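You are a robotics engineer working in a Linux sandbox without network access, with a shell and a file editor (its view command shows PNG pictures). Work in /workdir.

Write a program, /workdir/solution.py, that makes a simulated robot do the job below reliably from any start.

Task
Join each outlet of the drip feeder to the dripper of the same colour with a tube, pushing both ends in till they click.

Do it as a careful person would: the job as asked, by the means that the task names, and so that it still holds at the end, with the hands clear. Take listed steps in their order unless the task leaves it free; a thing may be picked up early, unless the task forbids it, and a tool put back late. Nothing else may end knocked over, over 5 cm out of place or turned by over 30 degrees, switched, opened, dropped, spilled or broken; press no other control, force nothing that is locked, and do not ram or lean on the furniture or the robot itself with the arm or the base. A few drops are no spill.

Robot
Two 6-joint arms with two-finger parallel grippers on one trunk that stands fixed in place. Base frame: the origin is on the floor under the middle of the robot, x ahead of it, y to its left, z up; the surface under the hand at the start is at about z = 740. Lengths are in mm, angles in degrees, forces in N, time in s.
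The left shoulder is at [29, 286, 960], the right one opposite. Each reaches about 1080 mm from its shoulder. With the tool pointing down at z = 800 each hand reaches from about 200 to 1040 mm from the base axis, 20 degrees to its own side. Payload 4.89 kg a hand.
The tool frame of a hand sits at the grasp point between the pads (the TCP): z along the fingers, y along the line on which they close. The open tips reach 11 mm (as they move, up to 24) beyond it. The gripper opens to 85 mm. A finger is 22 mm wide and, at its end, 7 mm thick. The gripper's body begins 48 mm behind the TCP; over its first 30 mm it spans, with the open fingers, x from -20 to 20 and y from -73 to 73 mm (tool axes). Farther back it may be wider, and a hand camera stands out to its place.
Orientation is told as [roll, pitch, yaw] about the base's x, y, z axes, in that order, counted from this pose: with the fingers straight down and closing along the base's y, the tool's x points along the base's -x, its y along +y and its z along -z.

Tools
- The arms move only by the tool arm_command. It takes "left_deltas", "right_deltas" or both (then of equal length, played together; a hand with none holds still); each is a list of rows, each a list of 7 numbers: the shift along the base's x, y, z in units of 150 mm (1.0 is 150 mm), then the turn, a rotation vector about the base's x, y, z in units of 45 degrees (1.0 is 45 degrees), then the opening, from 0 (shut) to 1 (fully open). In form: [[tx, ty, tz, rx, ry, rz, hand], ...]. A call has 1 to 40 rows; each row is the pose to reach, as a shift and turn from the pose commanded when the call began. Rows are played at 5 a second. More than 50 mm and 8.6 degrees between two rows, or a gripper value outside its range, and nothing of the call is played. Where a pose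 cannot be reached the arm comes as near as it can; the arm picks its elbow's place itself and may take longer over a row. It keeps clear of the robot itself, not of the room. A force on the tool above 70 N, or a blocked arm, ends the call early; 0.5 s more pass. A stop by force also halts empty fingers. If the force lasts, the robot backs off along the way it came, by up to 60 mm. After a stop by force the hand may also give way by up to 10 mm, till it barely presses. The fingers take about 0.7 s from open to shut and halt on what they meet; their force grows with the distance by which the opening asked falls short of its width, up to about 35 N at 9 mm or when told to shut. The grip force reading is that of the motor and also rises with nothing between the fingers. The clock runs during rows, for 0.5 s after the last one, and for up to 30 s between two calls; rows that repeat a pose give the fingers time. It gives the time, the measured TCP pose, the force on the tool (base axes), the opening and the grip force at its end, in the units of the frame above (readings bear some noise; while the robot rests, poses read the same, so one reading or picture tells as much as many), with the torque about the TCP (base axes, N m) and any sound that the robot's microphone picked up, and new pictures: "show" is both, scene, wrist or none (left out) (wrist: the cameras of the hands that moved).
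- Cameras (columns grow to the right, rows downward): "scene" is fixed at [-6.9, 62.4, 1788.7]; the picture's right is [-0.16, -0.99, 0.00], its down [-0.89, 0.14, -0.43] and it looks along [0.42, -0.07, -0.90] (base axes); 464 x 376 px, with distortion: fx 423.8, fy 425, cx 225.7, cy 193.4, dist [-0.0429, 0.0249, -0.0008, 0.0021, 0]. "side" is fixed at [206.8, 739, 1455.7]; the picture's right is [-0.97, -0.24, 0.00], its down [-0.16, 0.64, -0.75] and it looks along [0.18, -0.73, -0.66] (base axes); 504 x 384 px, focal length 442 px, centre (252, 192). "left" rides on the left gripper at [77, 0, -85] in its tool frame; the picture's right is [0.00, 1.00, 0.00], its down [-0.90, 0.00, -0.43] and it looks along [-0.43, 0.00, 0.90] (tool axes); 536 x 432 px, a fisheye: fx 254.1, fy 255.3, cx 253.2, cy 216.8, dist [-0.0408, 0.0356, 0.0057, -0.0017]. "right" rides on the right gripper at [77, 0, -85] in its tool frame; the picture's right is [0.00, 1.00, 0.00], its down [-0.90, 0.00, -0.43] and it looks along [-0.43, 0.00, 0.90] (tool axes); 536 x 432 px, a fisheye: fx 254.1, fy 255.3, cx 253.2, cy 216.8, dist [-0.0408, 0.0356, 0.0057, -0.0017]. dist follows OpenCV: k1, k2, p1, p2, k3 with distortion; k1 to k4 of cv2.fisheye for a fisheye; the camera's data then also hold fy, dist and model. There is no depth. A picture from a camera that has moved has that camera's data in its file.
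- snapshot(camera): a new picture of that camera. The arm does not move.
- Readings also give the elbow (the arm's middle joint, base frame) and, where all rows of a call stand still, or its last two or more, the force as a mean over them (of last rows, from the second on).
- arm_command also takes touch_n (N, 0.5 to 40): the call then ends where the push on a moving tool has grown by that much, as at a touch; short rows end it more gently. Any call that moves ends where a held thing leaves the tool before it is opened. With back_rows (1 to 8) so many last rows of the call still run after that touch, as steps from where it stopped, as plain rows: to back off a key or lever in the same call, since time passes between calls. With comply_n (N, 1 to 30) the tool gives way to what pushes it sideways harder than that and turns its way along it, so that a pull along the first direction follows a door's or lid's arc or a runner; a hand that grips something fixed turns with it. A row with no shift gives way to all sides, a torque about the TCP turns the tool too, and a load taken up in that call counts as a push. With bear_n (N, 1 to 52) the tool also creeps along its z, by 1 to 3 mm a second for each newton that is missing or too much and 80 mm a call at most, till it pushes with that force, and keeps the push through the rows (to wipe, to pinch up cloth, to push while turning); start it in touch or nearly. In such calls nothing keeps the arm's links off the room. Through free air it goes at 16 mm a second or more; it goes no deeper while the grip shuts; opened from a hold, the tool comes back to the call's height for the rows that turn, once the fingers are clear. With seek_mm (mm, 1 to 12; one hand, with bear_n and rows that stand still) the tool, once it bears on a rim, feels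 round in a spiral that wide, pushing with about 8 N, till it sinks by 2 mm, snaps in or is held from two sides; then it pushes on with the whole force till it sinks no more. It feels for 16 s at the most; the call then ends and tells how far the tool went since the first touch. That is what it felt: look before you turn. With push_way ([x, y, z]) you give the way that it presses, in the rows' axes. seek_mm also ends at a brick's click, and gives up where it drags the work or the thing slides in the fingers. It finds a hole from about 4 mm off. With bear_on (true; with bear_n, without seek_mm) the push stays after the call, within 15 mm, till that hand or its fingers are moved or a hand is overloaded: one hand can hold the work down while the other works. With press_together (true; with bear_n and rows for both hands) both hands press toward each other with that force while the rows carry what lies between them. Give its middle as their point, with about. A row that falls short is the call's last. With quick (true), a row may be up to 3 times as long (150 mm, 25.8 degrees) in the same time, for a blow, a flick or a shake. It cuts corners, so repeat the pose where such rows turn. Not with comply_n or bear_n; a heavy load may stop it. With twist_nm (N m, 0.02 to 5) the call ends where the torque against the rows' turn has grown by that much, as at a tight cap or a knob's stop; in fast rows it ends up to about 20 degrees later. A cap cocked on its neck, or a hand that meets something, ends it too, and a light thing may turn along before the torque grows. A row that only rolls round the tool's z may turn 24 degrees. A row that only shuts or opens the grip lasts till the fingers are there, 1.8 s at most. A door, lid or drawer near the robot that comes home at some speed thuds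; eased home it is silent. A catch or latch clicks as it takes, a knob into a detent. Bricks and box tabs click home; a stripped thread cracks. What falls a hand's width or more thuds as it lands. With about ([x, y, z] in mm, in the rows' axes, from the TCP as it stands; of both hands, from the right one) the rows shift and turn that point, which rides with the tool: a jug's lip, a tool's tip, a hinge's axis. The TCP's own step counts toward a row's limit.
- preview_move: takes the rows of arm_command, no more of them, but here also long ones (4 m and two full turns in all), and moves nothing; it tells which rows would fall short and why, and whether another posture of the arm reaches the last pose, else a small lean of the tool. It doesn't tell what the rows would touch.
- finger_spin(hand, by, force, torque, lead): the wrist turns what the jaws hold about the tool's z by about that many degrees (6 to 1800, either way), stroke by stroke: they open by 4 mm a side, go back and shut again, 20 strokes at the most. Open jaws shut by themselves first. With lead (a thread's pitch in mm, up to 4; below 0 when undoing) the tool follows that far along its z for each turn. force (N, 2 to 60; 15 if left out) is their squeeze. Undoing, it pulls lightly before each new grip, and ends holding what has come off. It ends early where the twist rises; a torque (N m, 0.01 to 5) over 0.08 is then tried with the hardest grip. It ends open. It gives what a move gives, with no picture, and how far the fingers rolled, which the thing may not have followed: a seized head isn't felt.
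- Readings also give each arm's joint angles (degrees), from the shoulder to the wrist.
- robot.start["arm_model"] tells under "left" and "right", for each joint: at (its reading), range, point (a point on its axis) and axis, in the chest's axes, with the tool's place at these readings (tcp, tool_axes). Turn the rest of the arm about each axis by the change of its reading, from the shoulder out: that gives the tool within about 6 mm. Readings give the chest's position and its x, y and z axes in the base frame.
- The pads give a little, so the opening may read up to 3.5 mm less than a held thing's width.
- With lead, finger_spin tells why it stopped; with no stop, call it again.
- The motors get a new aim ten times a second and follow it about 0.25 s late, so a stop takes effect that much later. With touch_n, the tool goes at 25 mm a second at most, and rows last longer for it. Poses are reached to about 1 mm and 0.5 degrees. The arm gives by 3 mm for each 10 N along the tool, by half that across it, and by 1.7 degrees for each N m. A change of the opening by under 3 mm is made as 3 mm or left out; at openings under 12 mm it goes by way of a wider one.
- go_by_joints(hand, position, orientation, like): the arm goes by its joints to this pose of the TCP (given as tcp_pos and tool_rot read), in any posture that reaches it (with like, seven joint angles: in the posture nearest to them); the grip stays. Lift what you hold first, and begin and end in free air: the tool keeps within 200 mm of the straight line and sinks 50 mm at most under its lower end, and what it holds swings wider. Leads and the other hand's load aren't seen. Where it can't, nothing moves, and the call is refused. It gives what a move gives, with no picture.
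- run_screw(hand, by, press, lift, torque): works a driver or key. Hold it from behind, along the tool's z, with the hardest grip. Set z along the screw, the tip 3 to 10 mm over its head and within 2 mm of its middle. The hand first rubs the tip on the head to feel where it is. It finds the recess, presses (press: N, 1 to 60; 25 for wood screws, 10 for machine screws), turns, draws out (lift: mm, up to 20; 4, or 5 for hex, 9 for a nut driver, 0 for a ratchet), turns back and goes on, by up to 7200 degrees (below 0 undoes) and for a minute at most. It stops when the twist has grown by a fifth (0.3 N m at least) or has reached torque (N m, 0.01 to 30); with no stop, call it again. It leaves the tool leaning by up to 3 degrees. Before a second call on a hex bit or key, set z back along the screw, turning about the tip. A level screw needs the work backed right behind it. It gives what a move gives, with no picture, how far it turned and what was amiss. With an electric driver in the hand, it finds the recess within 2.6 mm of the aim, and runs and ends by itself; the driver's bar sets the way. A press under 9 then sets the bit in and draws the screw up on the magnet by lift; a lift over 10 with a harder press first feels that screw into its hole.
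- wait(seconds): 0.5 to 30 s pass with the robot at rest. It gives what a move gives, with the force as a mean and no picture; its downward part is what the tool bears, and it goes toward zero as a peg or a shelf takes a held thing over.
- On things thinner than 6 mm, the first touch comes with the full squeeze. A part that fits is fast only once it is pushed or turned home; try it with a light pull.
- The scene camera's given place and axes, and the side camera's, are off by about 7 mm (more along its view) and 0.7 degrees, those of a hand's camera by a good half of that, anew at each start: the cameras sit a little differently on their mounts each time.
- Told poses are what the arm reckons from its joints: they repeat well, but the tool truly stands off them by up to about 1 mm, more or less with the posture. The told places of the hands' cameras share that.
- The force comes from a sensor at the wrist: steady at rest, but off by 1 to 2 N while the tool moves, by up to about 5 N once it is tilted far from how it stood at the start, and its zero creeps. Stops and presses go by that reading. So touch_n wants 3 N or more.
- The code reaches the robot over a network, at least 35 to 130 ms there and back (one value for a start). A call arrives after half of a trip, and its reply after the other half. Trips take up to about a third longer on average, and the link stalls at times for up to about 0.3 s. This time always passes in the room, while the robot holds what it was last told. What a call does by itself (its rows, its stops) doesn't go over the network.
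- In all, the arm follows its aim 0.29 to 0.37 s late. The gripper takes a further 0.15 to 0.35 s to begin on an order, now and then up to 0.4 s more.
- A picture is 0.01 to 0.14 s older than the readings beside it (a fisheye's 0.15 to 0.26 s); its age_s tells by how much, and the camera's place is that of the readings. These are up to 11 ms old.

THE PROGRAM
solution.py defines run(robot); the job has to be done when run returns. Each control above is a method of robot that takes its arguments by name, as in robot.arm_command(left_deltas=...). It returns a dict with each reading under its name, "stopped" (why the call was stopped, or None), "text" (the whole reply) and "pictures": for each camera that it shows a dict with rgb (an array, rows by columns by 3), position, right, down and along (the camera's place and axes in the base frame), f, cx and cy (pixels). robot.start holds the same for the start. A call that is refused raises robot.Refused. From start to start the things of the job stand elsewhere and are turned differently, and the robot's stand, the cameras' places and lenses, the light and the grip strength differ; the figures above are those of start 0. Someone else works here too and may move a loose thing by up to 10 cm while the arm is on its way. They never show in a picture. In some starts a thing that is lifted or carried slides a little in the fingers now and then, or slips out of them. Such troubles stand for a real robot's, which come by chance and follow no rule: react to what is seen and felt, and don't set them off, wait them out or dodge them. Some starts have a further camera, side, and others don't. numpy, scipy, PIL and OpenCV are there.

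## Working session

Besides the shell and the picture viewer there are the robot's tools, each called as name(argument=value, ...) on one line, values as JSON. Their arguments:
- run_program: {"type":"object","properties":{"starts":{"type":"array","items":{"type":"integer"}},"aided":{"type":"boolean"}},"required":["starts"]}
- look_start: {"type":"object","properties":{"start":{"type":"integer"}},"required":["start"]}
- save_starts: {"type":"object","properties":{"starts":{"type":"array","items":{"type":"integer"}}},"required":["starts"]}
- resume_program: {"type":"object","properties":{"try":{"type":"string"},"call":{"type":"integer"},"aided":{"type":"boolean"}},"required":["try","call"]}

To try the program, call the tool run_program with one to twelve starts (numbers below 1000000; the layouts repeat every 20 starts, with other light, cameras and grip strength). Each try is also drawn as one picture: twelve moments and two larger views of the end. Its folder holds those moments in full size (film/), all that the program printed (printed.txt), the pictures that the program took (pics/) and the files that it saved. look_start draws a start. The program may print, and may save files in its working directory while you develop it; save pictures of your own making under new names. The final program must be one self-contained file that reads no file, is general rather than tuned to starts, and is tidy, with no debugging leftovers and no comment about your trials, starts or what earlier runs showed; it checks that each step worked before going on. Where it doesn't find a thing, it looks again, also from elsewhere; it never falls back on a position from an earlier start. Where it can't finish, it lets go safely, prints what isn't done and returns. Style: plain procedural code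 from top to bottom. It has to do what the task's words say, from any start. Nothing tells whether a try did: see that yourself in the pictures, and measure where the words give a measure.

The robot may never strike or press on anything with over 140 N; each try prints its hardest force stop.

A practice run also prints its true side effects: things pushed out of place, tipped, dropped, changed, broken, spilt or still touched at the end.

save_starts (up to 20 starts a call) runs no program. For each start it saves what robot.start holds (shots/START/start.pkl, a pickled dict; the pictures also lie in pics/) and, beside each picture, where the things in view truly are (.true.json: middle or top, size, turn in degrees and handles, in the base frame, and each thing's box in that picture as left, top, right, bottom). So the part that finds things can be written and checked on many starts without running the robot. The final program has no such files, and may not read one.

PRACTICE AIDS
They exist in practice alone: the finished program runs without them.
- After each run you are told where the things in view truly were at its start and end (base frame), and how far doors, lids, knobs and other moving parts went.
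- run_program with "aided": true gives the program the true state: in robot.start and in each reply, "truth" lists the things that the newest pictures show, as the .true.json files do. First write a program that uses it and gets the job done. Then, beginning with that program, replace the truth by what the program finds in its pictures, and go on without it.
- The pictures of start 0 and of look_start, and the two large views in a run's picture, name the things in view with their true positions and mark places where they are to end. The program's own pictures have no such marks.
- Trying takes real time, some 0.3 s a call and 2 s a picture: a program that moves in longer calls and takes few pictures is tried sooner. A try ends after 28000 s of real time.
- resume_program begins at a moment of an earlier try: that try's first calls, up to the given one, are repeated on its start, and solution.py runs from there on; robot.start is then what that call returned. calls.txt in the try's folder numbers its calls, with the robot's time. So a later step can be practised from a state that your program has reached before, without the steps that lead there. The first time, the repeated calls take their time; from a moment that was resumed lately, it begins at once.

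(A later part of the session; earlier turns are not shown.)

run_program(starts=[0,1,2,3,4,5,6,7,8,9,10,11], aided=true)

```text
start 0: the program ran to its end; ended at 943 s after 789 calls; force stops 0; side effects: none; picture: runs/038_start0/film.png
truly, at the start (base frame, mm): drip tube middle [371.0, 228.0, 752.0]; tube end middle [346.0, 352.0, 755.0], turned 42.0 degrees; tube end middle [390.0, 353.0, 755.0], turned 33.0 degrees; drip tube middle [377.0, -57.0, 752.0]; tube end middle [352.0, 67.0, 755.0], turned 42.0 degrees; tube end middle [396.0, 68.0, 755.0], turned 33.0 degrees; drip tube middle [384.0, -342.0, 752.0]; tube end middle [359.0, -218.0, 755.0], turned 42.0 degrees; tube end middle [403.0, -217.0, 755.0], turned 33.0 degrees; drip tube middle [459.0, 230.0, 752.0]; tube end middle [434.0, 354.0, 755.0], turned 42.0 degrees; tube end middle [478.0, 355.0, 755.0], turned 33.0 degrees; drip tube middle [465.0, -55.0, 752.0]; tube end middle [440.0, 69.0, 755.0], turned 42.0 degrees; tube end middle [484.0, 70.0, 755.0], turned 33.0 degrees; drip tube middle [472.0, -340.0, 752.0]
truly, at the end (base frame, mm): drip tube middle [526.0, -214.0, 850.0]; tube end middle [583.0, -384.0, 839.0], turned -178.0 degrees; tube end middle [536.0, -40.0, 791.0], turned -153.0 degrees; drip tube middle [461.0, 130.0, 839.0]; tube end middle [570.0, 186.0, 839.0], turned -118.0 degrees; tube end middle [535.0, 41.0, 791.0], turned 145.0 degrees; drip tube middle [501.0, -166.0, 818.0]; tube end middle [579.0, -224.0, 839.0], turned 156.0 degrees; tube end middle [537.0, -80.0, 791.0], turned 75.0 degrees; drip tube middle [464.0, 183.0, 850.0]; tube end middle [568.0, 266.0, 839.0], turned -130.0 degrees; tube end middle [534.0, 81.0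, 791.0], turned -164.0 degrees; drip tube middle [505.0, 178.0, 827.0]; tube end middle [566.0, 345.0, 839.0], turned -124.0 degrees; tube end middle [535.0, 1.0, 791.0], turned 85.0 degrees; drip tube middle [506.0, -227.0, 810.0]
clarity 0.61 drift 0.5
  926   probe [0. 0.] 0
  929   push 0 0 depth 2.5 load 3.1 [-1.3  0.7] False
  930   push 0 0 depth 3.6 load 5.7 [ 0.5 -1. ] False
  931   push 0 0 depth 6.1 load 7.0 [1.4 1.8] False
  932   push 0 0 depth 7.0 load 10.5 [ 0.  -0.7] False
  933   push 0 0 depth 7.9 load 13.6 [-0.5 -1.2] False
  934   heard snap
  934   push 0 0 depth 12.0 load 10.6 [0.3 1.8] True
  937 checkpoint call 783
  942 over 0 tubes sure 1.00 []
........................................................................................................................................................................................................................................................................................................................................................................................................................................................................................................................................................................................................................................................................................................................................................................................................................................................................................................................................................................................................................................................................................................................................................................................................................................................................................................................................................................................................................................................................................................................................................................................................................................................................................................................................................................................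........................................................................................................................................................................................................................................................................................
  942 filled [0, 1, 2, 3, 4, 5, 6, 7, 8, 9, 10, 11]

start 1: the program ran to its end; ended at 1365 s after 844 calls; force stops 0; side effects: none; picture: runs/038_start1/film.png
truly, at the start (base frame, mm): drip tube middle [413.0, 166.0, 752.0]; tube end middle [400.0, 292.0, 755.0], turned 37.0 degrees; tube end middle [444.0, 289.0, 755.0], turned 28.0 degrees; drip tube middle [394.0, -119.0, 752.0]; tube end middle [381.0, 7.0, 755.0], turned 37.0 degrees; tube end middle [425.0, 4.0, 755.0], turned 28.0 degrees; drip tube middle [375.0, -403.0, 752.0]; tube end middle [362.0, -277.0, 755.0], turned 37.0 degrees; tube end middle [406.0, -280.0, 755.0], turned 28.0 degrees; drip tube middle [501.0, 160.0, 752.0]; tube end middle [487.0, 286.0, 755.0], turned 37.0 degrees; tube end middle [531.0, 283.0, 755.0], turned 28.0 degrees; drip tube middle [482.0, -124.0, 752.0]; tube end middle [469.0, 2.0, 755.0], turned 37.0 degrees; tube end middle [512.0, -1.0, 755.0], turned 28.0 degrees; drip tube middle [463.0, -409.0, 752.0]
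truly, at the end (base frame, mm): drip tube middle [530.0, -287.0, 850.0]; tube end middle [570.0, -462.0, 840.0], turned 172.0 degrees; tube end middle [555.0, -116.0, 791.0], turned -147.0 degrees; drip tube middle [496.0, 60.0, 837.0]; tube end middle [608.0, 106.0, 840.0], turned -116.0 degrees; tube end middle [560.0, -35.0, 791.0], turned 146.0 degrees; drip tube middle [509.0, -238.0, 816.0]; tube end middle [581.0, -302.0, 839.0], turned 143.0 degrees; tube end middle [552.0, -155.0, 791.0], turned 79.0 degrees; drip tube middle [501.0, 112.0, 847.0]; tube end middle [613.0, 186.0, 839.0], turned -136.0 degrees; tube end middle [563.0, 5.0, 791.0], turned -137.0 degrees; drip tube middle [544.0, 104.0, 826.0]; tube end middle [619.0, 266.0, 839.0], turned -124.0 degrees; tube end middle [557.0, -74.0, 791.0], turned 78.0 degrees; drip tube middle [507.0, -299.0, 810.0]
clarity 0.72 drift 0.5
 1347   probe [0. 0.] 0
 1351   push 0 0 depth 2.4 load 1.1 [-0.1  0.2] False
 1352   push 0 0 depth 3.8 load 3.8 [ 0.1 -0.1] False
 1353   push 0 0 depth 6.4 load 3.5 [0.3 0.1] False
 1354   push 0 0 depth 7.4 load 7.2 [-0.3 -0. ] False
 1355   push 0 0 depth 8.6 load 12.7 [-0.5 -0.3] False
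 1356   heard snap
 1356   push 0 0 depth 12.3 load 7.9 [-1.2 -0. ] True
 1360 checkpoint call 838
 1365 over 0 tubes sure 1.00 []
................................................................................................................................................................................................................................................................................................................................................................................................................................................................................................................................................................................................................................................................................................................................................................................................................................................................................................................................................................................................................................................................................................................................................................................................................................................................................................................................................................................................................................................................................................................................................................................................................................................................................................................................................................................................................................................................................................................................................................................................................................................................................
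 1365 filled [0, 1, 2, 3, 4, 5, 6, 7, 8, 9, 10, 11]

start 2: the program ran to its end; ended at 1189 s after 717 calls; force stops 0; side effects: none; picture: runs/038_start2/film.png
truly, at the start (base frame, mm): drip tube middle [467.0, 89.0, 752.0]; tube end middle [450.0, 214.0, 755.0], turned 38.0 degrees; tube end middle [494.0, 213.0, 755.0], turned 30.0 degrees; drip tube middle [455.0, -196.0, 752.0]; tube end middle [439.0, -70.0, 755.0], turned 38.0 degrees; tube end middle [483.0, -72.0, 755.0], turned 30.0 degrees; drip tube middle [444.0, -481.0, 752.0]; tube end middle [427.0, -355.0, 755.0], turned 38.0 degrees; tube end middle [471.0, -357.0, 755.0], turned 30.0 degrees; drip tube middle [555.0, 85.0, 752.0]; tube end middle [538.0, 211.0, 755.0], turned 38.0 degrees; tube end middle [582.0, 209.0, 755.0], turned 30.0 degrees; drip tube middle [543.0, -199.0, 752.0]; tube end middle [527.0, -74.0, 755.0], turned 38.0 degrees; tube end middle [571.0, -76.0, 755.0], turned 30.0 degrees; drip tube middle [532.0, -484.0, 752.0]
truly, at the end (base frame, mm): drip tube middle [589.0, -364.0, 833.0]; tube end middle [641.0, -535.0, 839.0], turned 172.0 degrees; tube end middle [616.0, -189.0, 791.0], turned 64.0 degrees; drip tube middle [553.0, -14.0, 837.0]; tube end middle [663.0, 35.0, 839.0], turned -119.0 degrees; tube end middle [619.0, -108.0, 791.0], turned 120.0 degrees; drip tube middle [561.0, -316.0, 822.0]; tube end middle [647.0, -375.0, 839.0], turned 156.0 degrees; tube end middle [615.0, -228.0, 791.0], turned 104.0 degrees; drip tube middle [558.0, 37.0, 848.0]; tube end middle [667.0, 115.0, 839.0], turned -134.0 degrees; tube end middle [621.0, -68.0, 791.0], turned 117.0 degrees; drip tube middle [599.0, 31.0, 826.0];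 tube end middle [669.0, 194.0, 840.0], turned -126.0 degrees; tube end middle [617.0, -148.0, 791.0], turned 81.0 degrees; drip tube middle [579.0, -371.0, 810.0]
larity 0.56 drift -0.1
 1171   probe [0. 0.] 0
 1175   push 0 0 depth 2.5 load 2.8 [-1.8 -0.5] False
 1176   push 0 0 depth 3.6 load 4.7 [-0.7 -0.7] False
 1177   push 0 0 depth 6.1 load 5.7 [-0.1 -0.8] False
 1178   push 0 0 depth 7.1 load 9.1 [0.5 1.4] False
 1178   push 0 0 depth 7.8 load 12.9 [-0.5 -0.5] False
 1179   heard snap
 1179   push 0 0 depth 11.9 load 8.9 [-1.6 -0.8] True
 1184 checkpoint call 711
 1189 over 0 tubes sure 1.00 []
.............................................................................................................................................................................................................................................................................................................................................................................................................................................................................................................................................................................................................................................................................................................................................................................................................................................................................................................................................................................................................................................................................................................................................................................................................................................................................................................................................................................................................................................................................................................................................................................................................................................................................................................................................................................................................................................................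...................................................................................................................................................................................................................
 1189 filled [0, 1, 2, 3, 4, 5, 6, 7, 8, 9, 10, 11]

start 3: the program ran to its end; ended at 993 s after 635 calls; force stops 0; side effects: none; picture: runs/038_start3/film.png
truly, at the start (base frame, mm): drip tube middle [274.0, 190.0, 752.0]; tube end middle [253.0, 315.0, 755.0], turned 40.0 degrees; tube end middle [297.0, 314.0, 755.0], turned 32.0 degrees; drip tube middle [272.0, -95.0, 752.0]; tube end middle [251.0, 30.0, 755.0], turned 40.0 degrees; tube end middle [295.0, 29.0, 755.0], turned 32.0 degrees; drip tube middle [270.0, -380.0, 752.0]; tube end middle [249.0, -255.0, 755.0], turned 40.0 degrees; tube end middle [293.0, -256.0, 755.0], turned 32.0 degrees; drip tube middle [362.0, 189.0, 752.0]; tube end middle [341.0, 314.0, 755.0], turned 40.0 degrees; tube end middle [385.0, 314.0, 755.0], turned 32.0 degrees; drip tube middle [360.0, -96.0, 752.0]; tube end middle [339.0, 29.0, 755.0], turned 40.0 degrees; tube end middle [383.0, 29.0, 755.0], turned 32.0 degrees; drip tube middle [358.0, -381.0, 752.0]
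truly, at the end (base frame, mm): drip tube middle [417.0, -258.0, 828.0]; tube end middle [468.0, -428.0, 839.0], turned 162.0 degrees; tube end middle [432.0, -83.0, 791.0], turned 130.0 degrees; drip tube middle [363.0, 90.0, 839.0]; tube end middle [472.0, 142.0, 839.0], turned -121.0 degrees; tube end middle [433.0, -2.0, 791.0], turned 105.0 degrees; drip tube middle [383.0, -212.0, 819.0]; tube end middle [469.0, -268.0, 840.0], turned 157.0 degrees; tube end middle [432.0, -122.0, 792.0], turned 119.0 degrees; drip tube middle [367.0, 141.0, 850.0]; tube end middle [473.0, 222.0, 839.0], turned -135.0 degrees; tube end middle [433.0, 38.0, 791.0], turned 99.0 degrees; drip tube middle [407.0, 136.0, 828.0]; tube end middle [473.0, 302.0, 839.0], turned -125.0 degrees; tube end middle [432.0, -42.0, 791.0], turned 82.0 degrees; drip tube middle [410.0, -261.0, 811.0]
clarity 0.64 drift 0.1
  976   probe [0. 0.] 0
  980   push 0 0 depth 2.9 load 1.3 [-0.1 -0.3] False
  980   push 0 0 depth 4.0 load 3.9 [-0.  -0.6] False
  981   push 0 0 depth 6.4 load 3.7 [ 0.5 -0.5] False
  982   push 0 0 depth 7.7 load 8.1 [ 0.7 -0.8] False
  983   push 0 0 depth 9.3 load 14.1 [-0.6  1.8] False
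  984   heard snap
  984   push 0 0 depth 13.0 load 8.5 [0.3 0.4] True
  988 checkpoint call 629
  992 over 0 tubes sure 1.00 []
................................................................................................................................................................................................................................................................................................................................................................................................................................................................................................................................................................................................................................................................................................................................................................................................................................................................................................................................................................................................................................................................................................................................................................................................................................................................................................................................................................................................................................................................................................................................................................................................................................................................................................................................................................................................................................................................................................................................................................................................................................................................................
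  992 filled [0, 1, 2, 3, 4, 5, 6, 7, 8, 9, 10, 11]

start 4: the program ran to its end; ended at 788 s after 599 calls; force stops 0; side effects: none; picture: runs/038_start4/film.png
truly, at the start (base frame, mm): drip tube middle [299.0, 209.0, 752.0]; tube end middle [270.0, 332.0, 755.0], turned 44.0 degrees; tube end middle [314.0, 335.0, 755.0], turned 35.0 degrees; drip tube middle [316.0, -75.0, 752.0]; tube end middle [287.0, 48.0, 755.0], turned 44.0 degrees; tube end middle [331.0, 50.0, 755.0], turned 35.0 degrees; drip tube middle [332.0, -360.0, 752.0]; tube end middle [303.0, -237.0, 755.0], turned 44.0 degrees; tube end middle [347.0, -234.0, 755.0], turned 35.0 degrees; drip tube middle [387.0, 214.0, 752.0]; tube end middle [358.0, 337.0, 755.0], turned 44.0 degrees; tube end middle [402.0, 340.0, 755.0], turned 35.0 degrees; drip tube middle [403.0, -70.0, 752.0]; tube end middle [374.0, 53.0, 755.0], turned 44.0 degrees; tube end middle [418.0, 56.0, 755.0], turned 35.0 degrees; drip tube middle [420.0, -355.0, 752.0]
truly, at the end (base frame, mm): drip tube middle [300.0, 209.0, 752.0]; tube end middle [270.0, 332.0, 756.0], turned 18.0 degrees; tube end middle [314.0, 335.0, 756.0], turned 20.0 degrees; drip tube middle [395.0, 106.0, 856.0]; tube end middle [500.0, 174.0, 840.0], turned -118.0 degrees; tube end middle [469.0, 28.0, 791.0], turned 167.0 degrees; drip tube middle [328.0, -359.0, 752.0]; tube end middle [303.0, -237.0, 756.0], turned 24.0 degrees; tube end middle [328.0, -234.0, 756.0], turned -178.0 degrees; drip tube middle [387.0, 214.0, 752.0]; tube end middle [358.0, 337.0, 755.0], turned 44.0 degrees; tube end middle [402.0, 340.0, 756.0], turned 28.0 degrees; drip tube middle [433.0, 163.0, 835.0]; tube end middle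 [490.0, 334.0, 839.0], turned -133.0 degrees; tube end middle [471.0, -11.0, 791.0], turned 87.0 degrees; drip tube middle [439.0, -271.0, 762.0]
6.5, -119.8, -0.0]]
  763 pick [-141.6, -417.0, 6.5, -119.8, -0.0] right 32 0 -116.5822662679341
  771   fit [-141.2, -415.8, 8.8, -121.3, 2.7] match 0.86
  779   near [-140.9, -416.9, 6.7, -120.1, -1.5] match 0.88
  779   near flat [-141.1, -417.3, 6.6, -120.3, 0.5] match 0.86
Trouble: a move was stopped: stopped in row 3 (right hand): the force on the tool changed by as much as was asked; the commanded pose now lies on the row's line, as far along as the tool got
.......................................................................................................................................................................................................................................................................................................................................................................................................................................................................................................................................................................................................................................................................................................................................................................................................................................................................................................................................................................................................................................................................................................................................................................................................................................................................................................................................................................................................................................................................................................................................................................................................................................................................................................................................................................................................................................................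.........................................................................................................................................................................................................................
  788 filled [0, 3, 4, 6, 8]

start 5: the program ran to its end; ended at 1467 s after 1051 calls; force stops 0; side effects: none; picture: runs/038_start5/film.png
truly, at the start (base frame, mm): drip tube middle [385.0, 174.0, 752.0]; tube end middle [355.0, 297.0, 755.0], turned 44.0 degrees; tube end middle [399.0, 300.0, 755.0], turned 36.0 degrees; drip tube middle [404.0, -111.0, 752.0]; tube end middle [374.0, 12.0, 755.0], turned 44.0 degrees; tube end middle [418.0, 15.0, 755.0], turned 36.0 degrees; drip tube middle [423.0, -395.0, 752.0]; tube end middle [393.0, -272.0, 755.0], turned 44.0 degrees; tube end middle [437.0, -269.0, 755.0], turned 36.0 degrees; drip tube middle [473.0, 179.0, 752.0]; tube end middle [443.0, 303.0, 755.0], turned 44.0 degrees; tube end middle [487.0, 305.0, 755.0], turned 36.0 degrees; drip tube middle [492.0, -105.0, 752.0]; tube end middle [462.0, 18.0, 755.0], turned 44.0 degrees; tube end middle [505.0, 21.0, 755.0], turned 36.0 degrees; drip tube middle [510.0, -389.0, 752.0]
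truly, at the end (base frame, mm): drip tube middle [554.0, -262.0, 833.0]; tube end middle [623.0, -428.0, 839.0], turned 174.0 degrees; tube end middle [563.0, -87.0, 791.0], turned 94.0 degrees; drip tube middle [481.0, 80.0, 838.0]; tube end middle [586.0, 140.0, 840.0], turned -119.0 degrees; tube end middle [557.0, -6.0, 791.0], turned 109.0 degrees; drip tube middle [523.0, -218.0, 825.0]; tube end middle [613.0, -268.0, 840.0], turned 156.0 degrees; tube end middle [565.0, -126.0, 791.0], turned -93.0 degrees; drip tube middle [480.0, 131.0, 848.0]; tube end middle [581.0, 220.0, 840.0], turned -126.0 degrees; tube end middle [555.0, 34.0, 791.0], turned 127.0 degrees; drip tube middle [522.0, 130.0, 826.0]; tube end middle [575.0, 300.0, 839.0], turned -123.0 degrees; tube end middle [559.0, -46.0, 791.0], turned 86.0 degrees; drip tube middle [545.0, -272.0, 810.0]
push 0 0 depth 2.7 load -0.1 [-0.3  0.2] False
 1453   push 0 0 depth 4.2 load 1.5 [-0.1 -0. ] False
 1454   push 0 0 depth 6.0 load 4.5 [0.3 0.1] False
 1455   push 0 0 depth 8.2 load 5.9 [0.4 0.4] False
 1456   push 0 0 depth 9.2 load 9.1 [ 0.3 -0.1] False
 1457   push 0 0 depth 10.3 load 13.6 [-0.1  0.1] False
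 1458   heard snap
 1458   push 0 0 depth 13.7 load 7.8 [-1.  -0.6] True
 1462 checkpoint call 1045
 1467 over 0 tubes sure 1.00 []
................................................................................................................................................................................................................................................................................................................................................................................................................................................................................................................................................................................................................................................................................................................................................................................................................................................................................................................................................................................................................................................................................................................................................................................................................................................................................................................................................................................................................................................................................................................................................................................................................................................................................................................................................................................................................................................................................................................................................................................................................................................................................
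 1467 filled [0, 1, 2, 3, 4, 5, 6, 7, 8, 9, 10, 11]

start 6: the program ran to its end; ended at 992 s after 637 calls; force stops 0; side effects: none; picture: runs/038_start6/film.png
truly, at the start (base frame, mm): drip tube middle [386.0, 288.0, 752.0]; tube end middle [376.0, 414.0, 755.0], turned 35.0 degrees; tube end middle [420.0, 410.0, 755.0], turned 27.0 degrees; drip tube middle [358.0, 4.0, 752.0]; tube end middle [348.0, 130.0, 755.0], turned 35.0 degrees; tube end middle [392.0, 126.0, 755.0], turned 27.0 degrees; drip tube middle [330.0, -280.0, 752.0]; tube end middle [321.0, -153.0, 755.0], turned 35.0 degrees; tube end middle [364.0, -158.0, 755.0], turned 27.0 degrees; drip tube middle [473.0, 279.0, 752.0]; tube end middle [464.0, 405.0, 755.0], turned 35.0 degrees; tube end middle [507.0, 401.0, 755.0], turned 27.0 degrees; drip tube middle [445.0, -5.0, 752.0]; tube end middle [436.0, 122.0, 755.0], turned 35.0 degrees; tube end middle [480.0, 117.0, 755.0], turned 27.0 degrees; drip tube middle [418.0, -288.0, 752.0]
truly, at the end (base frame, mm): drip tube middle [483.0, -165.0, 846.0]; tube end middle [524.0, -345.0, 839.0], turned 175.0 degrees; tube end middle [519.0, 2.0, 791.0], turned 167.0 degrees; drip tube middle [465.0, 181.0, 837.0]; tube end middle [579.0, 222.0, 839.0], turned -120.0 degrees; tube end middle [527.0, 82.0, 791.0], turned 104.0 degrees; drip tube middle [519.0, -107.0, 875.0]; tube end middle [539.0, -186.0, 839.0], turned 23.0 degrees; tube end middle [515.0, -37.0, 791.0], turned 125.0 degrees; drip tube middle [473.0, 231.0, 846.0]; tube end middle [586.0, 302.0, 839.0], turned -137.0 degrees; tube end middle [530.0, 122.0, 791.0], turned 95.0 degrees; drip tube middle [515.0, 223.0, 825.0]; tube end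 middle [594.0, 381.0, 839.0], turned -123.0 degrees; tube end middle [523.0, 43.0, 791.0], turned 77.0 degrees; drip tube middle [465.0, -182.0, 809.0]
] clarity 0.64 drift 0.4
  974   probe [0. 0.] 0
  977   push 0 0 depth 2.8 load 0.4 [-0.4  0.5] False
  978   push 0 0 depth 3.8 load 2.6 [-0.3 -0. ] False
  979   push 0 0 depth 6.6 load 3.7 [1.4 1.9] False
  980   push 0 0 depth 7.8 load 8.6 [0.3 0. ] False
  981   push 0 0 depth 9.2 load 14.0 [-0.2 -0.5] False
  982   heard snap
  982   push 0 0 depth 13.3 load 8.3 [ 0.2 -0.5] True
  986 checkpoint call 631
  992 over 0 tubes sure 1.00 []
........................................................................................................................................................................................................................................................................................................................................................................................................................................................................................................................................................................................................................................................................................................................................................................................................................................................................................................................................................................................................................................................................................................................................................................................................................................................................................................................................................................................................................................................................................................................................................................................................................................................................................................................................................................................................................................................................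........................................................................................................................................................................................................
  992 filled [0, 1, 2, 3, 4, 5, 6, 7, 8, 9, 10, 11]

start 7: the program ran to its end; ended at 1026 s after 757 calls; force stops 0; side effects: none; picture: runs/038_start7/film.png
truly, at the start (base frame, mm): drip tube middle [397.0, 214.0, 752.0]; tube end middle [379.0, 339.0, 755.0], turned 39.0 degrees; tube end middle [423.0, 338.0, 755.0], turned 30.0 degrees; drip tube middle [388.0, -71.0, 752.0]; tube end middle [370.0, 55.0, 755.0], turned 39.0 degrees; tube end middle [414.0, 53.0, 755.0], turned 30.0 degrees; drip tube middle [378.0, -356.0, 752.0]; tube end middle [360.0, -230.0, 755.0], turned 39.0 degrees; tube end middle [404.0, -232.0, 755.0], turned 30.0 degrees; drip tube middle [485.0, 211.0, 752.0]; tube end middle [467.0, 337.0, 755.0], turned 39.0 degrees; tube end middle [511.0, 335.0, 755.0], turned 30.0 degrees; drip tube middle [476.0, -74.0, 752.0]; tube end middle [458.0, 52.0, 755.0], turned 39.0 degrees; tube end middle [502.0, 50.0, 755.0], turned 30.0 degrees; drip tube middle [466.0, -359.0, 752.0]
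truly, at the end (base frame, mm): drip tube middle [529.0, -234.0, 850.0]; tube end middle [575.0, -408.0, 840.0], turned 166.0 degrees; tube end middle [547.0, -63.0, 791.0], turned 135.0 degrees; drip tube middle [495.0, 120.0, 825.0]; tube end middle [594.0, 161.0, 840.0], turned -120.0 degrees; tube end middle [550.0, 18.0, 791.0], turned 123.0 degrees; drip tube middle [507.0, -188.0, 815.0]; tube end middle [580.0, -248.0, 839.0], turned 149.0 degrees; tube end middle [545.0, -102.0, 791.0], turned 83.0 degrees; drip tube middle [488.0, 157.0, 850.0]; tube end middle [597.0, 241.0, 840.0], turned -124.0 degrees; tube end middle [552.0, 58.0, 791.0], turned 115.0 degrees; drip tube middle [528.0, 157.0, 826.0]; tube end middle [599.0, 320.0, 839.0], turned -124.0 degrees; tube end middle [549.0, -21.0, 791.0], turned 80.0 degrees; drip tube middle [507.0, -247.0, 809.0]
arity 0.67 drift 0.5
 1009   probe [0. 0.] 0
 1012   push 0 0 depth 2.5 load 2.8 [-0.5  1.8] False
 1013   push 0 0 depth 3.7 load 3.6 [ 0.  -0.1] False
 1014   push 0 0 depth 6.3 load 4.2 [ 0.2 -0.4] False
 1015   push 0 0 depth 7.6 load 8.6 [ 0.  -0.1] False
 1016   push 0 0 depth 8.4 load 12.2 [-0.3  1.9] False
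 1017   heard snap
 1017   push 0 0 depth 12.3 load 7.6 [-0.3 -0.5] True
 1021 checkpoint call 751
 1026 over 0 tubes sure 1.00 []
................................................................................................................................................................................................................................................................................................................................................................................................................................................................................................................................................................................................................................................................................................................................................................................................................................................................................................................................................................................................................................................................................................................................................................................................................................................................................................................................................................................................................................................................................................................................................................................................................................................................................................................................................................................................................................................................................................................................................................................................................................................................................
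 1026 filled [0, 1, 2, 3, 4, 5, 6, 7, 8, 9, 10, 11]

start 8: the program ran to its end; ended at 1451 s after 856 calls; force stops 0; side effects: none; picture: runs/038_start8/film.png
truly, at the start (base frame, mm): drip tube middle [316.0, 251.0, 752.0]; tube end middle [302.0, 377.0, 755.0], turned 37.0 degrees; tube end middle [346.0, 374.0, 755.0], turned 29.0 degrees; drip tube middle [299.0, -34.0, 752.0]; tube end middle [285.0, 92.0, 755.0], turned 37.0 degrees; tube end middle [329.0, 89.0, 755.0], turned 29.0 degrees; drip tube middle [281.0, -318.0, 752.0]; tube end middle [267.0, -192.0, 755.0], turned 37.0 degrees; tube end middle [311.0, -195.0, 755.0], turned 29.0 degrees; drip tube middle [404.0, 245.0, 752.0]; tube end middle [390.0, 371.0, 755.0], turned 37.0 degrees; tube end middle [434.0, 368.0, 755.0], turned 29.0 degrees; drip tube middle [387.0, -39.0, 752.0]; tube end middle [373.0, 87.0, 755.0], turned 37.0 degrees; tube end middle [416.0, 84.0, 755.0], turned 29.0 degrees; drip tube middle [369.0, -324.0, 752.0]
truly, at the end (base frame, mm): drip tube middle [316.0, 251.0, 752.0]; tube end middle [302.0, 376.0, 756.0], turned 15.0 degrees; tube end middle [346.0, 374.0, 756.0], turned 18.0 degrees; drip tube middle [399.0, 139.0, 853.0]; tube end middle [511.0, 192.0, 839.0], turned -120.0 degrees; tube end middle [464.0, 50.0, 791.0], turned 129.0 degrees; drip tube middle [277.0, -268.0, 755.0]; tube end middle [307.0, -147.0, 756.0], turned -75.0 degrees; tube end middle [253.0, -141.0, 756.0], turned 27.0 degrees; drip tube middle [404.0, 245.0, 752.0]; tube end middle [390.0, 371.0, 755.0], turned 23.0 degrees; tube end middle [434.0, 368.0, 755.0], turned 18.0 degrees; drip tube middle [445.0, 190.0, 833.0]; tube end middle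 [521.0, 352.0, 839.0], turned -123.0 degrees; tube end middle [461.0, 11.0, 791.0], turned 80.0 degrees; drip tube middle [268.0, -167.0, 759.0]
s sure -0.09 []
 1359 over 3 tubes sure -0.13 []
 1365 over 3 tubes sure -0.15 []
 1365   space 0.17
 1371 haul [-187.9 -310.9    0. ] 281.9073289676271 318.0
 1371 drag right [-190.2 -299.8   26.4] [-183.4 -296.8   28.4] yaw 99 to 82 tilt -28
 1382   grip 4.1 [-1.4  1.5  1.4]
Trouble: a move was stopped: stopped in row 24 (right hand): the force on the tool changed by as much as was asked; the commanded pose now lies on the row's line, as far along as the tool got
........................................................................................................................................................................................................................................................................................................................................................................................................................................................................................................................................................................................................................................................................................................................................................................................................................................................................................................................................................................................................................................................................................................................................................................................................................................................................................................................................................................................................................................................................................................................................................................................................................................................................................................................................................................................................................................................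........................................................................................................................................................................................................................
 1451 filled [0, 3, 4, 6, 8]

start 9: the program ran to its end; ended at 1056 s after 666 calls; force stops 0; side effects: none; picture: runs/038_start9/film.png
truly, at the start (base frame, mm): drip tube middle [320.0, 210.0, 752.0]; tube end middle [302.0, 335.0, 755.0], turned 39.0 degrees; tube end middle [346.0, 334.0, 755.0], turned 30.0 degrees; drip tube middle [311.0, -75.0, 752.0]; tube end middle [293.0, 50.0, 755.0], turned 39.0 degrees; tube end middle [337.0, 49.0, 755.0], turned 30.0 degrees; drip tube middle [301.0, -360.0, 752.0]; tube end middle [283.0, -235.0, 755.0], turned 39.0 degrees; tube end middle [327.0, -236.0, 755.0], turned 30.0 degrees; drip tube middle [408.0, 207.0, 752.0]; tube end middle [390.0, 332.0, 755.0], turned 39.0 degrees; tube end middle [434.0, 331.0, 755.0], turned 30.0 degrees; drip tube middle [398.0, -78.0, 752.0]; tube end middle [381.0, 47.0, 755.0], turned 39.0 degrees; tube end middle [425.0, 46.0, 755.0], turned 30.0 degrees; drip tube middle [389.0, -363.0, 752.0]
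truly, at the end (base frame, mm): drip tube middle [444.0, -240.0, 832.0]; tube end middle [499.0, -412.0, 839.0], turned 169.0 degrees; tube end middle [472.0, -66.0, 791.0], turned 99.0 degrees; drip tube middle [407.0, 108.0, 837.0]; tube end middle [517.0, 157.0, 839.0], turned -118.0 degrees; tube end middle [475.0, 14.0, 791.0], turned 90.0 degrees; drip tube middle [430.0, -193.0, 834.0]; tube end middle [504.0, -253.0, 839.0], turned 149.0 degrees; tube end middle [471.0, -106.0, 791.0], turned 94.0 degrees; drip tube middle [412.0, 159.0, 847.0]; tube end middle [520.0, 237.0, 839.0], turned -135.0 degrees; tube end middle [476.0, 54.0, 791.0], turned 94.0 degrees; drip tube middle [454.0, 153.0, 826.0]; tube end middle [523.0, 317.0, 839.0], turned -124.0 degrees; tube end middle [473.0, -25.0, 791.0], turned 80.0 degrees; drip tube middle [435.0, -250.0, 810.0]
clarity 0.72 drift 1.5
 1038   probe [0. 0.] 0
 1042   push 0 0 depth 2.1 load 2.1 [-0.7  0.6] False
 1042   push 0 0 depth 3.9 load 5.2 [0.  0.4] False
 1043   push 0 0 depth 6.1 load 6.9 [-0.4 -0.3] False
 1044   push 0 0 depth 7.1 load 10.7 [-0.2 -0.5] False
 1045   push 0 0 depth 8.2 load 14.8 [ 0.  -0.8] False
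 1046   heard snap
 1046   push 0 0 depth 12.1 load 11.3 [1.  1.9] True
 1051 checkpoint call 660
 1056 over 0 tubes sure 1.00 []
................................................................................................................................................................................................................................................................................................................................................................................................................................................................................................................................................................................................................................................................................................................................................................................................................................................................................................................................................................................................................................................................................................................................................................................................................................................................................................................................................................................................................................................................................................................................................................................................................................................................................................................................................................................................................................................................................................................................................................................................................................................................................
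 1056 filled [0, 1, 2, 3, 4, 5, 6, 7, 8, 9, 10, 11]

start 10: the program ran to its end; ended at 897 s after 609 calls; force stops 0; side effects: none; picture: runs/038_start10/film.png
truly, at the start (base frame, mm): drip tube middle [327.0, 72.0, 752.0]; tube end middle [296.0, 195.0, 755.0], turned 45.0 degrees; tube end middle [340.0, 198.0, 755.0], turned 36.0 degrees; drip tube middle [346.0, -212.0, 752.0]; tube end middle [316.0, -89.0, 755.0], turned 45.0 degrees; tube end middle [360.0, -86.0, 755.0], turned 36.0 degrees; drip tube middle [366.0, -497.0, 752.0]; tube end middle [335.0, -374.0, 755.0], turned 45.0 degrees; tube end middle [379.0, -371.0, 755.0], turned 36.0 degrees; drip tube middle [414.0, 78.0, 752.0]; tube end middle [384.0, 201.0, 755.0], turned 45.0 degrees; tube end middle [428.0, 204.0, 755.0], turned 36.0 degrees; drip tube middle [434.0, -206.0, 752.0]; tube end middle [404.0, -83.0, 755.0], turned 45.0 degrees; tube end middle [448.0, -80.0, 755.0], turned 36.0 degrees; drip tube middle [454.0, -490.0, 752.0]
truly, at the end (base frame, mm): drip tube middle [505.0, -360.0, 844.0]; tube end middle [567.0, -529.0, 839.0], turned 167.0 degrees; tube end middle [505.0, -188.0, 791.0], turned 92.0 degrees; drip tube middle [422.0, -20.0, 838.0]; tube end middle [528.0, 39.0, 839.0], turned -120.0 degrees; tube end middle [500.0, -107.0, 791.0], turned 107.0 degrees; drip tube middle [465.0, -320.0, 824.0]; tube end middle [556.0, -369.0, 839.0], turned 158.0 degrees; tube end middle [508.0, -227.0, 791.0], turned 129.0 degrees; drip tube middle [422.0, 31.0, 848.0]; tube end middle [522.0, 119.0, 840.0], turned -126.0 degrees; tube end middle [497.0, -67.0, 791.0], turned 118.0 degrees; drip tube middle [464.0, 29.0, 826.0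]; tube end middle [517.0, 199.0, 839.0], turned -125.0 degrees; tube end middle [502.0, -147.0, 791.0], turned 86.0 degrees; drip tube middle [488.0, -374.0, 810.0]
. ] clarity 0.76 drift 1.0
  879   probe [0. 0.] 0
  883   push 0 0 depth 2.4 load 2.4 [0.6 0.7] False
  884   push 0 0 depth 3.3 load 4.4 [0.1 0. ] False
  885   push 0 0 depth 6.1 load 5.3 [0.1 0. ] False
  885   push 0 0 depth 7.1 load 8.7 [-0.1 -0.1] False
  886   push 0 0 depth 8.3 load 12.8 [-0.5 -0.1] False
  887   heard snap
  887   push 0 0 depth 11.8 load 8.5 [-0.1 -0.1] True
  892 checkpoint call 603
  896 over 0 tubes sure 1.00 []
...........................................................................................................................................................................................................................................................................................................................................................................................................................................................................................................................................................................................................................................................................................................................................................................................................................................................................................................................................................................................................................................................................................................................................................................................................................................................................................................................................................................................................................................................................................................................................................................................................................................................................................................................................................................................................................................................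.....................................................................................................................................................................................................................
  896 filled [0, 1, 2, 3, 4, 5, 6, 7, 8, 9, 10, 11]

start 11: the program ran to its end; ended at 916 s after 798 calls; force stops 0; side effects: none; picture: runs/038_start11/film.png
truly, at the start (base frame, mm): drip tube middle [380.0, 207.0, 752.0]; tube end middle [366.0, 333.0, 755.0], turned 37.0 degrees; tube end middle [410.0, 331.0, 755.0], turned 29.0 degrees; drip tube middle [363.0, -77.0, 752.0]; tube end middle [348.0, 49.0, 755.0], turned 37.0 degrees; tube end middle [392.0, 46.0, 755.0], turned 29.0 degrees; drip tube middle [345.0, -362.0, 752.0]; tube end middle [331.0, -236.0, 755.0], turned 37.0 degrees; tube end middle [375.0, -238.0, 755.0], turned 29.0 degrees; drip tube middle [468.0, 202.0, 752.0]; tube end middle [454.0, 328.0, 755.0], turned 37.0 degrees; tube end middle [497.0, 325.0, 755.0], turned 29.0 degrees; drip tube middle [450.0, -82.0, 752.0]; tube end middle [436.0, 43.0, 755.0], turned 37.0 degrees; tube end middle [480.0, 41.0, 755.0], turned 29.0 degrees; drip tube middle [433.0, -367.0, 752.0]
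truly, at the end (base frame, mm): drip tube middle [498.0, -244.0, 850.0]; tube end middle [541.0, -419.0, 839.0], turned 174.0 degrees; tube end middle [523.0, -73.0, 791.0], turned 120.0 degrees; drip tube middle [464.0, 103.0, 839.0]; tube end middle [575.0, 149.0, 839.0], turned -119.0 degrees; tube end middle [528.0, 7.0, 791.0], turned 114.0 degrees; drip tube middle [478.0, -197.0, 816.0]; tube end middle [550.0, -260.0, 840.0], turned 149.0 degrees; tube end middle [521.0, -113.0, 791.0], turned 85.0 degrees; drip tube middle [469.0, 156.0, 849.0]; tube end middle [580.0, 229.0, 839.0], turned -137.0 degrees; tube end middle [531.0, 47.0, 791.0], turned -142.0 degrees; drip tube middle [512.0, 147.0, 827.0]; tube end middle [585.0, 309.0, 839.0], turned -124.0 degrees; tube end middle [526.0, -32.0, 791.0], turned 80.0 degrees; drip tube middle [476.0, -258.0, 810.0]
] clarity 0.66 drift 0.4
  900   probe [0. 0.] 0
  903   push 0 0 depth 2.3 load 1.1 [ 0.1 -0.3] False
  904   push 0 0 depth 4.0 load 3.8 [0.3 0.1] False
  905   push 0 0 depth 6.1 load 2.5 [ 0.  -0.8] False
  906   push 0 0 depth 7.8 load 7.4 [ 0.4 -0.4] False
  907   push 0 0 depth 9.0 load 12.9 [ 0.1 -0.1] False
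  908   heard snap
  908   push 0 0 depth 13.2 load 8.5 [0.2 0.2] True
  910 checkpoint call 792
  915 over 0 tubes sure 1.00 []
................................................................................................................................................................................................................................................................................................................................................................................................................................................................................................................................................................................................................................................................................................................................................................................................................................................................................................................................................................................................................................................................................................................................................................................................................................................................................................................................................................................................................................................................................................................................................................................................................................................................................................................................................................................................................................................................................................................................................................................................................................................................................
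  915 filled [0, 1, 2, 3, 4, 5, 6, 7, 8, 9, 10, 11]
```

```bash
cd /workdir; for i in 0 11 1 2 3 5 6 7 9 10; do echo "== $i"; grep -E "inject|Trouble|dropped|stray|haul|survey|drippers" runs/038_start$i/printed.txt | grep -v "survey .* {" | cut -c1-190 | head -24; done
```

```text
== 0
    0 inject ('resurvey',)
   56 drippers [[30.8, 205.3, 81.1], [31.1, 285.2, 81.1], [31.3, 365.3, 81.0], [29.1, -205.3, 81.7], [29.0, -285.3, 81.4], [28.8, -365.4, 81.5]] [4 5 3 1 0 2] wall -554.0357091509758
  253 drippers [[30.0, 205.2, 81.0], [30.0, 285.1, 81.0], [29.4, 368.8, 81.3], [28.8, -205.3, 81.7], [29.1, -285.4, 81.3], [29.0, -365.5, 81.5]] [4 5 3 1 0 2] wall -554.4451406858173
  470 drippers [[30.5, 202.9, 81.3], [30.1, 285.2, 80.9], [30.6, 367.9, 81.3], [28.6, -205.2, 81.6], [29.5, -285.3, 81.3], [28.6, -365.5, 81.4]] [4 5 3 1 0 2] wall -554.2642685550046
  711 drippers [[29.8, 203.8, 81.3], [29.5, 285.3, 80.9], [29.9, 366.8, 81.3], [31.7, -202.2, 81.3], [28.6, -286.1, 81.3], [28.3, -365.5, 81.4]] [4 5 3 1 0 2] wall -554.3488542038734
  859 drippers [[30.8, 202.6, 81.3], [31.9, 286.6, 81.3], [28.8, 365.7, 81.3], [31.8, -202.6, 81.3], [29.7, -285.5, 81.3], [28.1, -365.5, 81.3]] [4 5 3 1 0 2] wall -554.5293654115876
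== 11
    0 inject ('resurvey',)
   54 drippers [[30.2, 205.1, 81.1], [30.1, 285.1, 81.2], [30.1, 365.2, 81.1], [30.2, -204.8, 81.4], [30.3, -284.7, 81.4], [30.4, -364.4, 81.4]] [4 5 3 1 0 2] wall -576.9451490794254
  245 drippers [[29.0, 204.9, 81.0], [28.7, 284.9, 81.1], [29.5, 368.1, 81.3], [30.2, -205.1, 81.2], [30.6, -285.0, 81.3], [30.8, -364.7, 81.4]] [4 5 3 1 0 2] wall -577.2701260753888
  464 drippers [[29.8, 204.0, 81.3], [29.3, 285.1, 80.9], [30.7, 368.0, 81.3], [29.6, -205.0, 81.3], [30.1, -285.1, 81.3], [29.8, -364.6, 81.4]] [4 5 3 1 0 2] wall -576.9416384368172
  701 drippers [[30.4, 203.0, 81.3], [28.9, 284.9, 80.9], [29.6, 368.0, 81.3], [32.6, -201.1, 81.3], [30.0, -285.1, 81.3], [29.6, -364.7, 81.2]] [4 5 3 1 0 2] wall -577.0600270459568
  842 drippers [[29.8, 203.3, 81.3], [29.7, 284.4, 81.3], [28.6, 367.4, 81.3], [31.4, -201.8, 81.3], [29.4, -284.8, 81.3], [29.2, -364.7, 81.3]] [4 5 3 1 0 2] wall -577.1559347832952
== 1
    0 inject ('wary',)
   58 drippers [[30.5, 205.3, 81.1], [30.6, 285.2, 81.2], [30.9, 365.0, 81.1], [29.6, -205.4, 81.2], [29.6, -285.4, 81.2], [29.5, -365.1, 81.3]] [4 5 3 1 0 2] wall -571.9550749977712
Trouble: a move was stopped: stopped in row 3 (right hand): the force on the tool changed by as much as was asked; the commanded pose now lies on the row's line, as far along as the tool got
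  570 drippers [[31.1, 203.6, 81.3], [30.2, 284.9, 81.1], [33.2, 367.6, 81.3], [28.7, -205.8, 81.4], [30.8, -285.4, 81.3], [28.7, -365.5, 81.3]] [4 5 3 1 0 2] wall -572.2286066396241
Trouble: a move was stopped: stopped in row 3 (right hand): the force on the tool changed by as much as was asked; the commanded pose now lies on the row's line, as far along as the tool got
  650 drippers [[31.1, 203.1, 81.3], [30.3, 285.0, 80.9], [33.5, 366.1, 81.3], [28.6, -205.6, 81.2], [30.2, -285.0, 81.3], [28.5, -365.4, 81.2]] [4 5 3 1 0 2] wall -572.1565500239052
Trouble: a move was stopped: stopped in row 3 (right hand): the force on the tool changed by as much as was asked; the commanded pose now lies on the row's line, as far along as the tool got
  728 drippers [[31.3, 203.4, 81.3], [30.2, 285.1, 81.0], [32.6, 367.4, 81.3], [29.0, -205.4, 81.3], [31.4, -285.6, 81.3], [29.0, -365.3, 81.4]] [4 5 3 1 0 2] wall -572.074384389148
Trouble: a move was stopped: stopped in row 3 (right hand): the force on the tool changed by as much as was asked; the commanded pose now lies on the row's line, as far along as the tool got
  806 drippers [[31.8, 202.8, 81.3], [30.2, 284.9, 81.0], [33.7, 366.8, 81.3], [28.7, -205.7, 81.4], [30.0, -285.2, 81.3], [28.6, -365.3, 81.3]] [4 5 3 1 0 2] wall -572.1336109120097
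== 2
    0 inject ('plug_into_outlet', 1, 0.45)
   47 drippers [[30.8, 205.4, 81.2], [31.0, 285.4, 81.3], [31.1, 365.2, 81.3], [29.8, -205.1, 81.1], [30.0, -285.6, 81.1], [30.0, -365.3, 81.2]] [4 5 3 1 0 2] wall -573.8817291847967
   76 dropped at [-53.3  20.9 113.4]
Trouble: injected drop
Trouble: a move was stopped: stopped in row 1 (left hand): the held thing left the tool; the commanded pose is now the measured one
  166 drippers [[30.9, 205.3, 81.2], [31.1, 285.4, 81.2], [31.5, 365.4, 81.0], [29.9, -205.2, 81.2], [30.0, -285.7, 81.2], [30.0, -365.5, 81.3]] [4 5 3 1 0 2] wall -573.9316073585736
Trouble: a move was stopped: stopped in row 3 (right hand): the force on the tool changed by as much as was asked; the commanded pose now lies on the row's line, as far along as the tool got
  655 drippers [[31.6, 203.3, 81.3], [30.3, 285.5, 81.2], [32.6, 368.3, 81.3], [29.7, -205.2, 81.1], [30.7, -284.7, 81.3], [29.6, -365.1, 81.1]] [4 5 3 1 0 2] wall -573.8467357448526
== 3
    0 inject ('plug_into_outlet', 3, 0.7)
   55 drippers [[30.4, 205.1, 81.2], [30.3, 285.1, 81.2], [30.1, 365.4, 81.1], [30.0, -205.4, 81.2], [29.9, -285.5, 81.2], [29.8, -365.6, 81.1]] [4 5 3 1 0 2] wall -615.9371109345311
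  258 dropped at [-48.2 -98.4 107.5]
Trouble: injected drop
Trouble: a plug did not lie between the fingers as it had been seen
== 5
    0 inject ('plug_into_dripper', 2, 0.3)
   53 drippers [[29.6, 204.8, 81.2], [29.4, 284.7, 81.1], [29.2, 364.7, 81.2], [31.1, -204.5, 81.2], [31.2, -284.3, 81.4], [31.3, -364.0, 81.6]] [4 5 3 1 0 2] wall -568.9351078492911
  222 dropped at [-202.4  162.8  206.3]
Trouble: injected drop
  420 stray [-186.0, -187.8, 13.9, 122.0, 13.1] [14.6 14.5]
Trouble: a move was stopped: stopped in row 3 (right hand): the force on the tool changed by as much as was asked; the commanded pose now lies on the row's line, as far along as the tool got
  492 drippers [[29.7, 203.5, 81.3], [28.9, 284.7, 81.0], [33.7, 366.6, 81.3], [30.3, -204.7, 81.1], [30.3, -284.5, 81.4], [30.3, -364.2, 81.3]] [4 5 3 1 0 2] wall -568.9606676821104
  512 stray [-123.7, -421.8, 9.3, -114.5, 8.1] [18.6 18. ]
Trouble: a move was stopped: stopped in row 3 (right hand): the force on the tool changed by as much as was asked; the commanded pose now lies on the row's line, as far along as the tool got
  666 drippers [[29.5, 203.5, 81.3], [28.8, 284.8, 81.0], [29.6, 369.8, 81.3], [30.1, -204.7, 81.0], [32.1, -284.5, 81.3], [30.4, -364.2, 81.4]] [4 5 3 1 0 2] wall -568.9710394834372
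Trouble: a move was stopped: stopped in row 3 (right hand): the force on the tool changed by as much as was asked; the commanded pose now lies on the row's line, as far along as the tool got
  755 drippers [[29.7, 204.5, 81.3], [28.9, 284.6, 81.1], [32.5, 366.6, 81.3], [30.5, -204.9, 80.9], [31.4, -284.5, 81.3], [30.7, -364.3, 81.3]] [4 5 3 1 0 2] wall -568.9851864133371
Trouble: a move was stopped: stopped in row 3 (right hand): the force on the tool changed by as much as was asked; the commanded pose now lies on the row's line, as far along as the tool got
  844 drippers [[30.1, 203.1, 81.3], [28.9, 284.7, 81.2], [28.4, 366.1, 81.3], [30.4, -204.6, 81.0], [31.4, -284.0, 81.3], [30.6, -364.1, 81.4]] [4 5 3 1 0 2] wall -568.9195998369133
Trouble: a move was stopped: stopped in row 3 (right hand): the force on the tool changed by as much as was asked; the commanded pose now lies on the row's line, as far along as the tool got
  936 drippers [[30.3, 202.8, 81.3], [28.5, 284.6, 81.3], [28.2, 368.0, 81.3], [30.4, -204.6, 80.9], [32.0, -284.4, 81.3], [30.6, -364.2, 81.3]] [4 5 3 1 0 2] wall -568.9282730414957
== 6
    0 inject ('plug_into_dripper', 4, 0.6)
   59 drippers [[29.9, 205.1, 81.1], [29.9, 284.9, 81.1], [29.7, 364.9, 81.1], [30.5, -205.0, 81.3], [30.4, -284.9, 81.4], [30.4, -364.7, 81.4]] [4 5 3 1 0 2] wall -601.8630200483883
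  512 dropped at [-132.5 -204.3  233.3]
Trouble: injected drop
  526 haul [-165.4  -70.     0. ] 18.000000000000014 318.0
== 7
    0 inject ('plug_into_dripper', 5, 0.85)
   53 drippers [[30.8, 205.3, 81.2], [31.0, 285.2, 81.3], [31.4, 365.1, 81.1], [29.2, -205.6, 81.4], [29.2, -285.6, 81.3], [29.0, -365.6, 81.3]] [4 5 3 1 0 2] wall -589.5308630938005
  539 dropped at [ 23.7 293.9 229.1]
Trouble: injected drop
  566 stray [-20.9, 215.7, 51.4, 6.2, -18.4] [17.8  7.7]
Trouble: the fingers did not get hold of what they reached for
  596 stray [-9.0, 211.8, 26.3, 7.5, -32.7] [16.9  6.7]
  600 haul [-212.5  162.2    0. ] 60.00000000000001 234.0
Trouble: a move was stopped: stopped in row 20 (left hand): the force on the tool changed by as much as was asked; the commanded pose now lies on the row's line, as far along as the tool got
  718 drippers [[31.1, 202.7, 81.3], [29.8, 285.0, 81.0], [31.2, 365.7, 81.3], [32.4, -202.4, 81.3], [29.8, -285.4, 81.3], [28.6, -365.8, 81.2]] [4 5 3 1 0 2] wall -589.7034649409292
  735 stray [-12.4, 213.5, 39.7, 0.4, -28.0] [18.1  7.8]
  740 haul [-168.9  193.6    0. ] 5.928065282651012 288.0
== 9
    0 inject ('miss', 4)
   53 drippers [[30.4, 204.9, 81.2], [30.4, 284.9, 81.2], [30.6, 365.0, 81.2], [29.8, -204.9, 81.4], [29.9, -284.8, 81.4], [29.8, -364.7, 81.5]] [4 5 3 1 0 2] wall -588.3380720211507
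Trouble: injected miss
== 10
    0 inject ('miss', 7)
   52 drippers [[30.8, 205.1, 81.1], [30.9, 284.9, 81.1], [31.2, 364.9, 81.1], [29.6, -205.1, 81.4], [29.4, -285.1, 81.4], [29.3, -364.8, 81.5]] [4 5 3 1 0 2] wall -571.1643882783712
Trouble: injected miss
```

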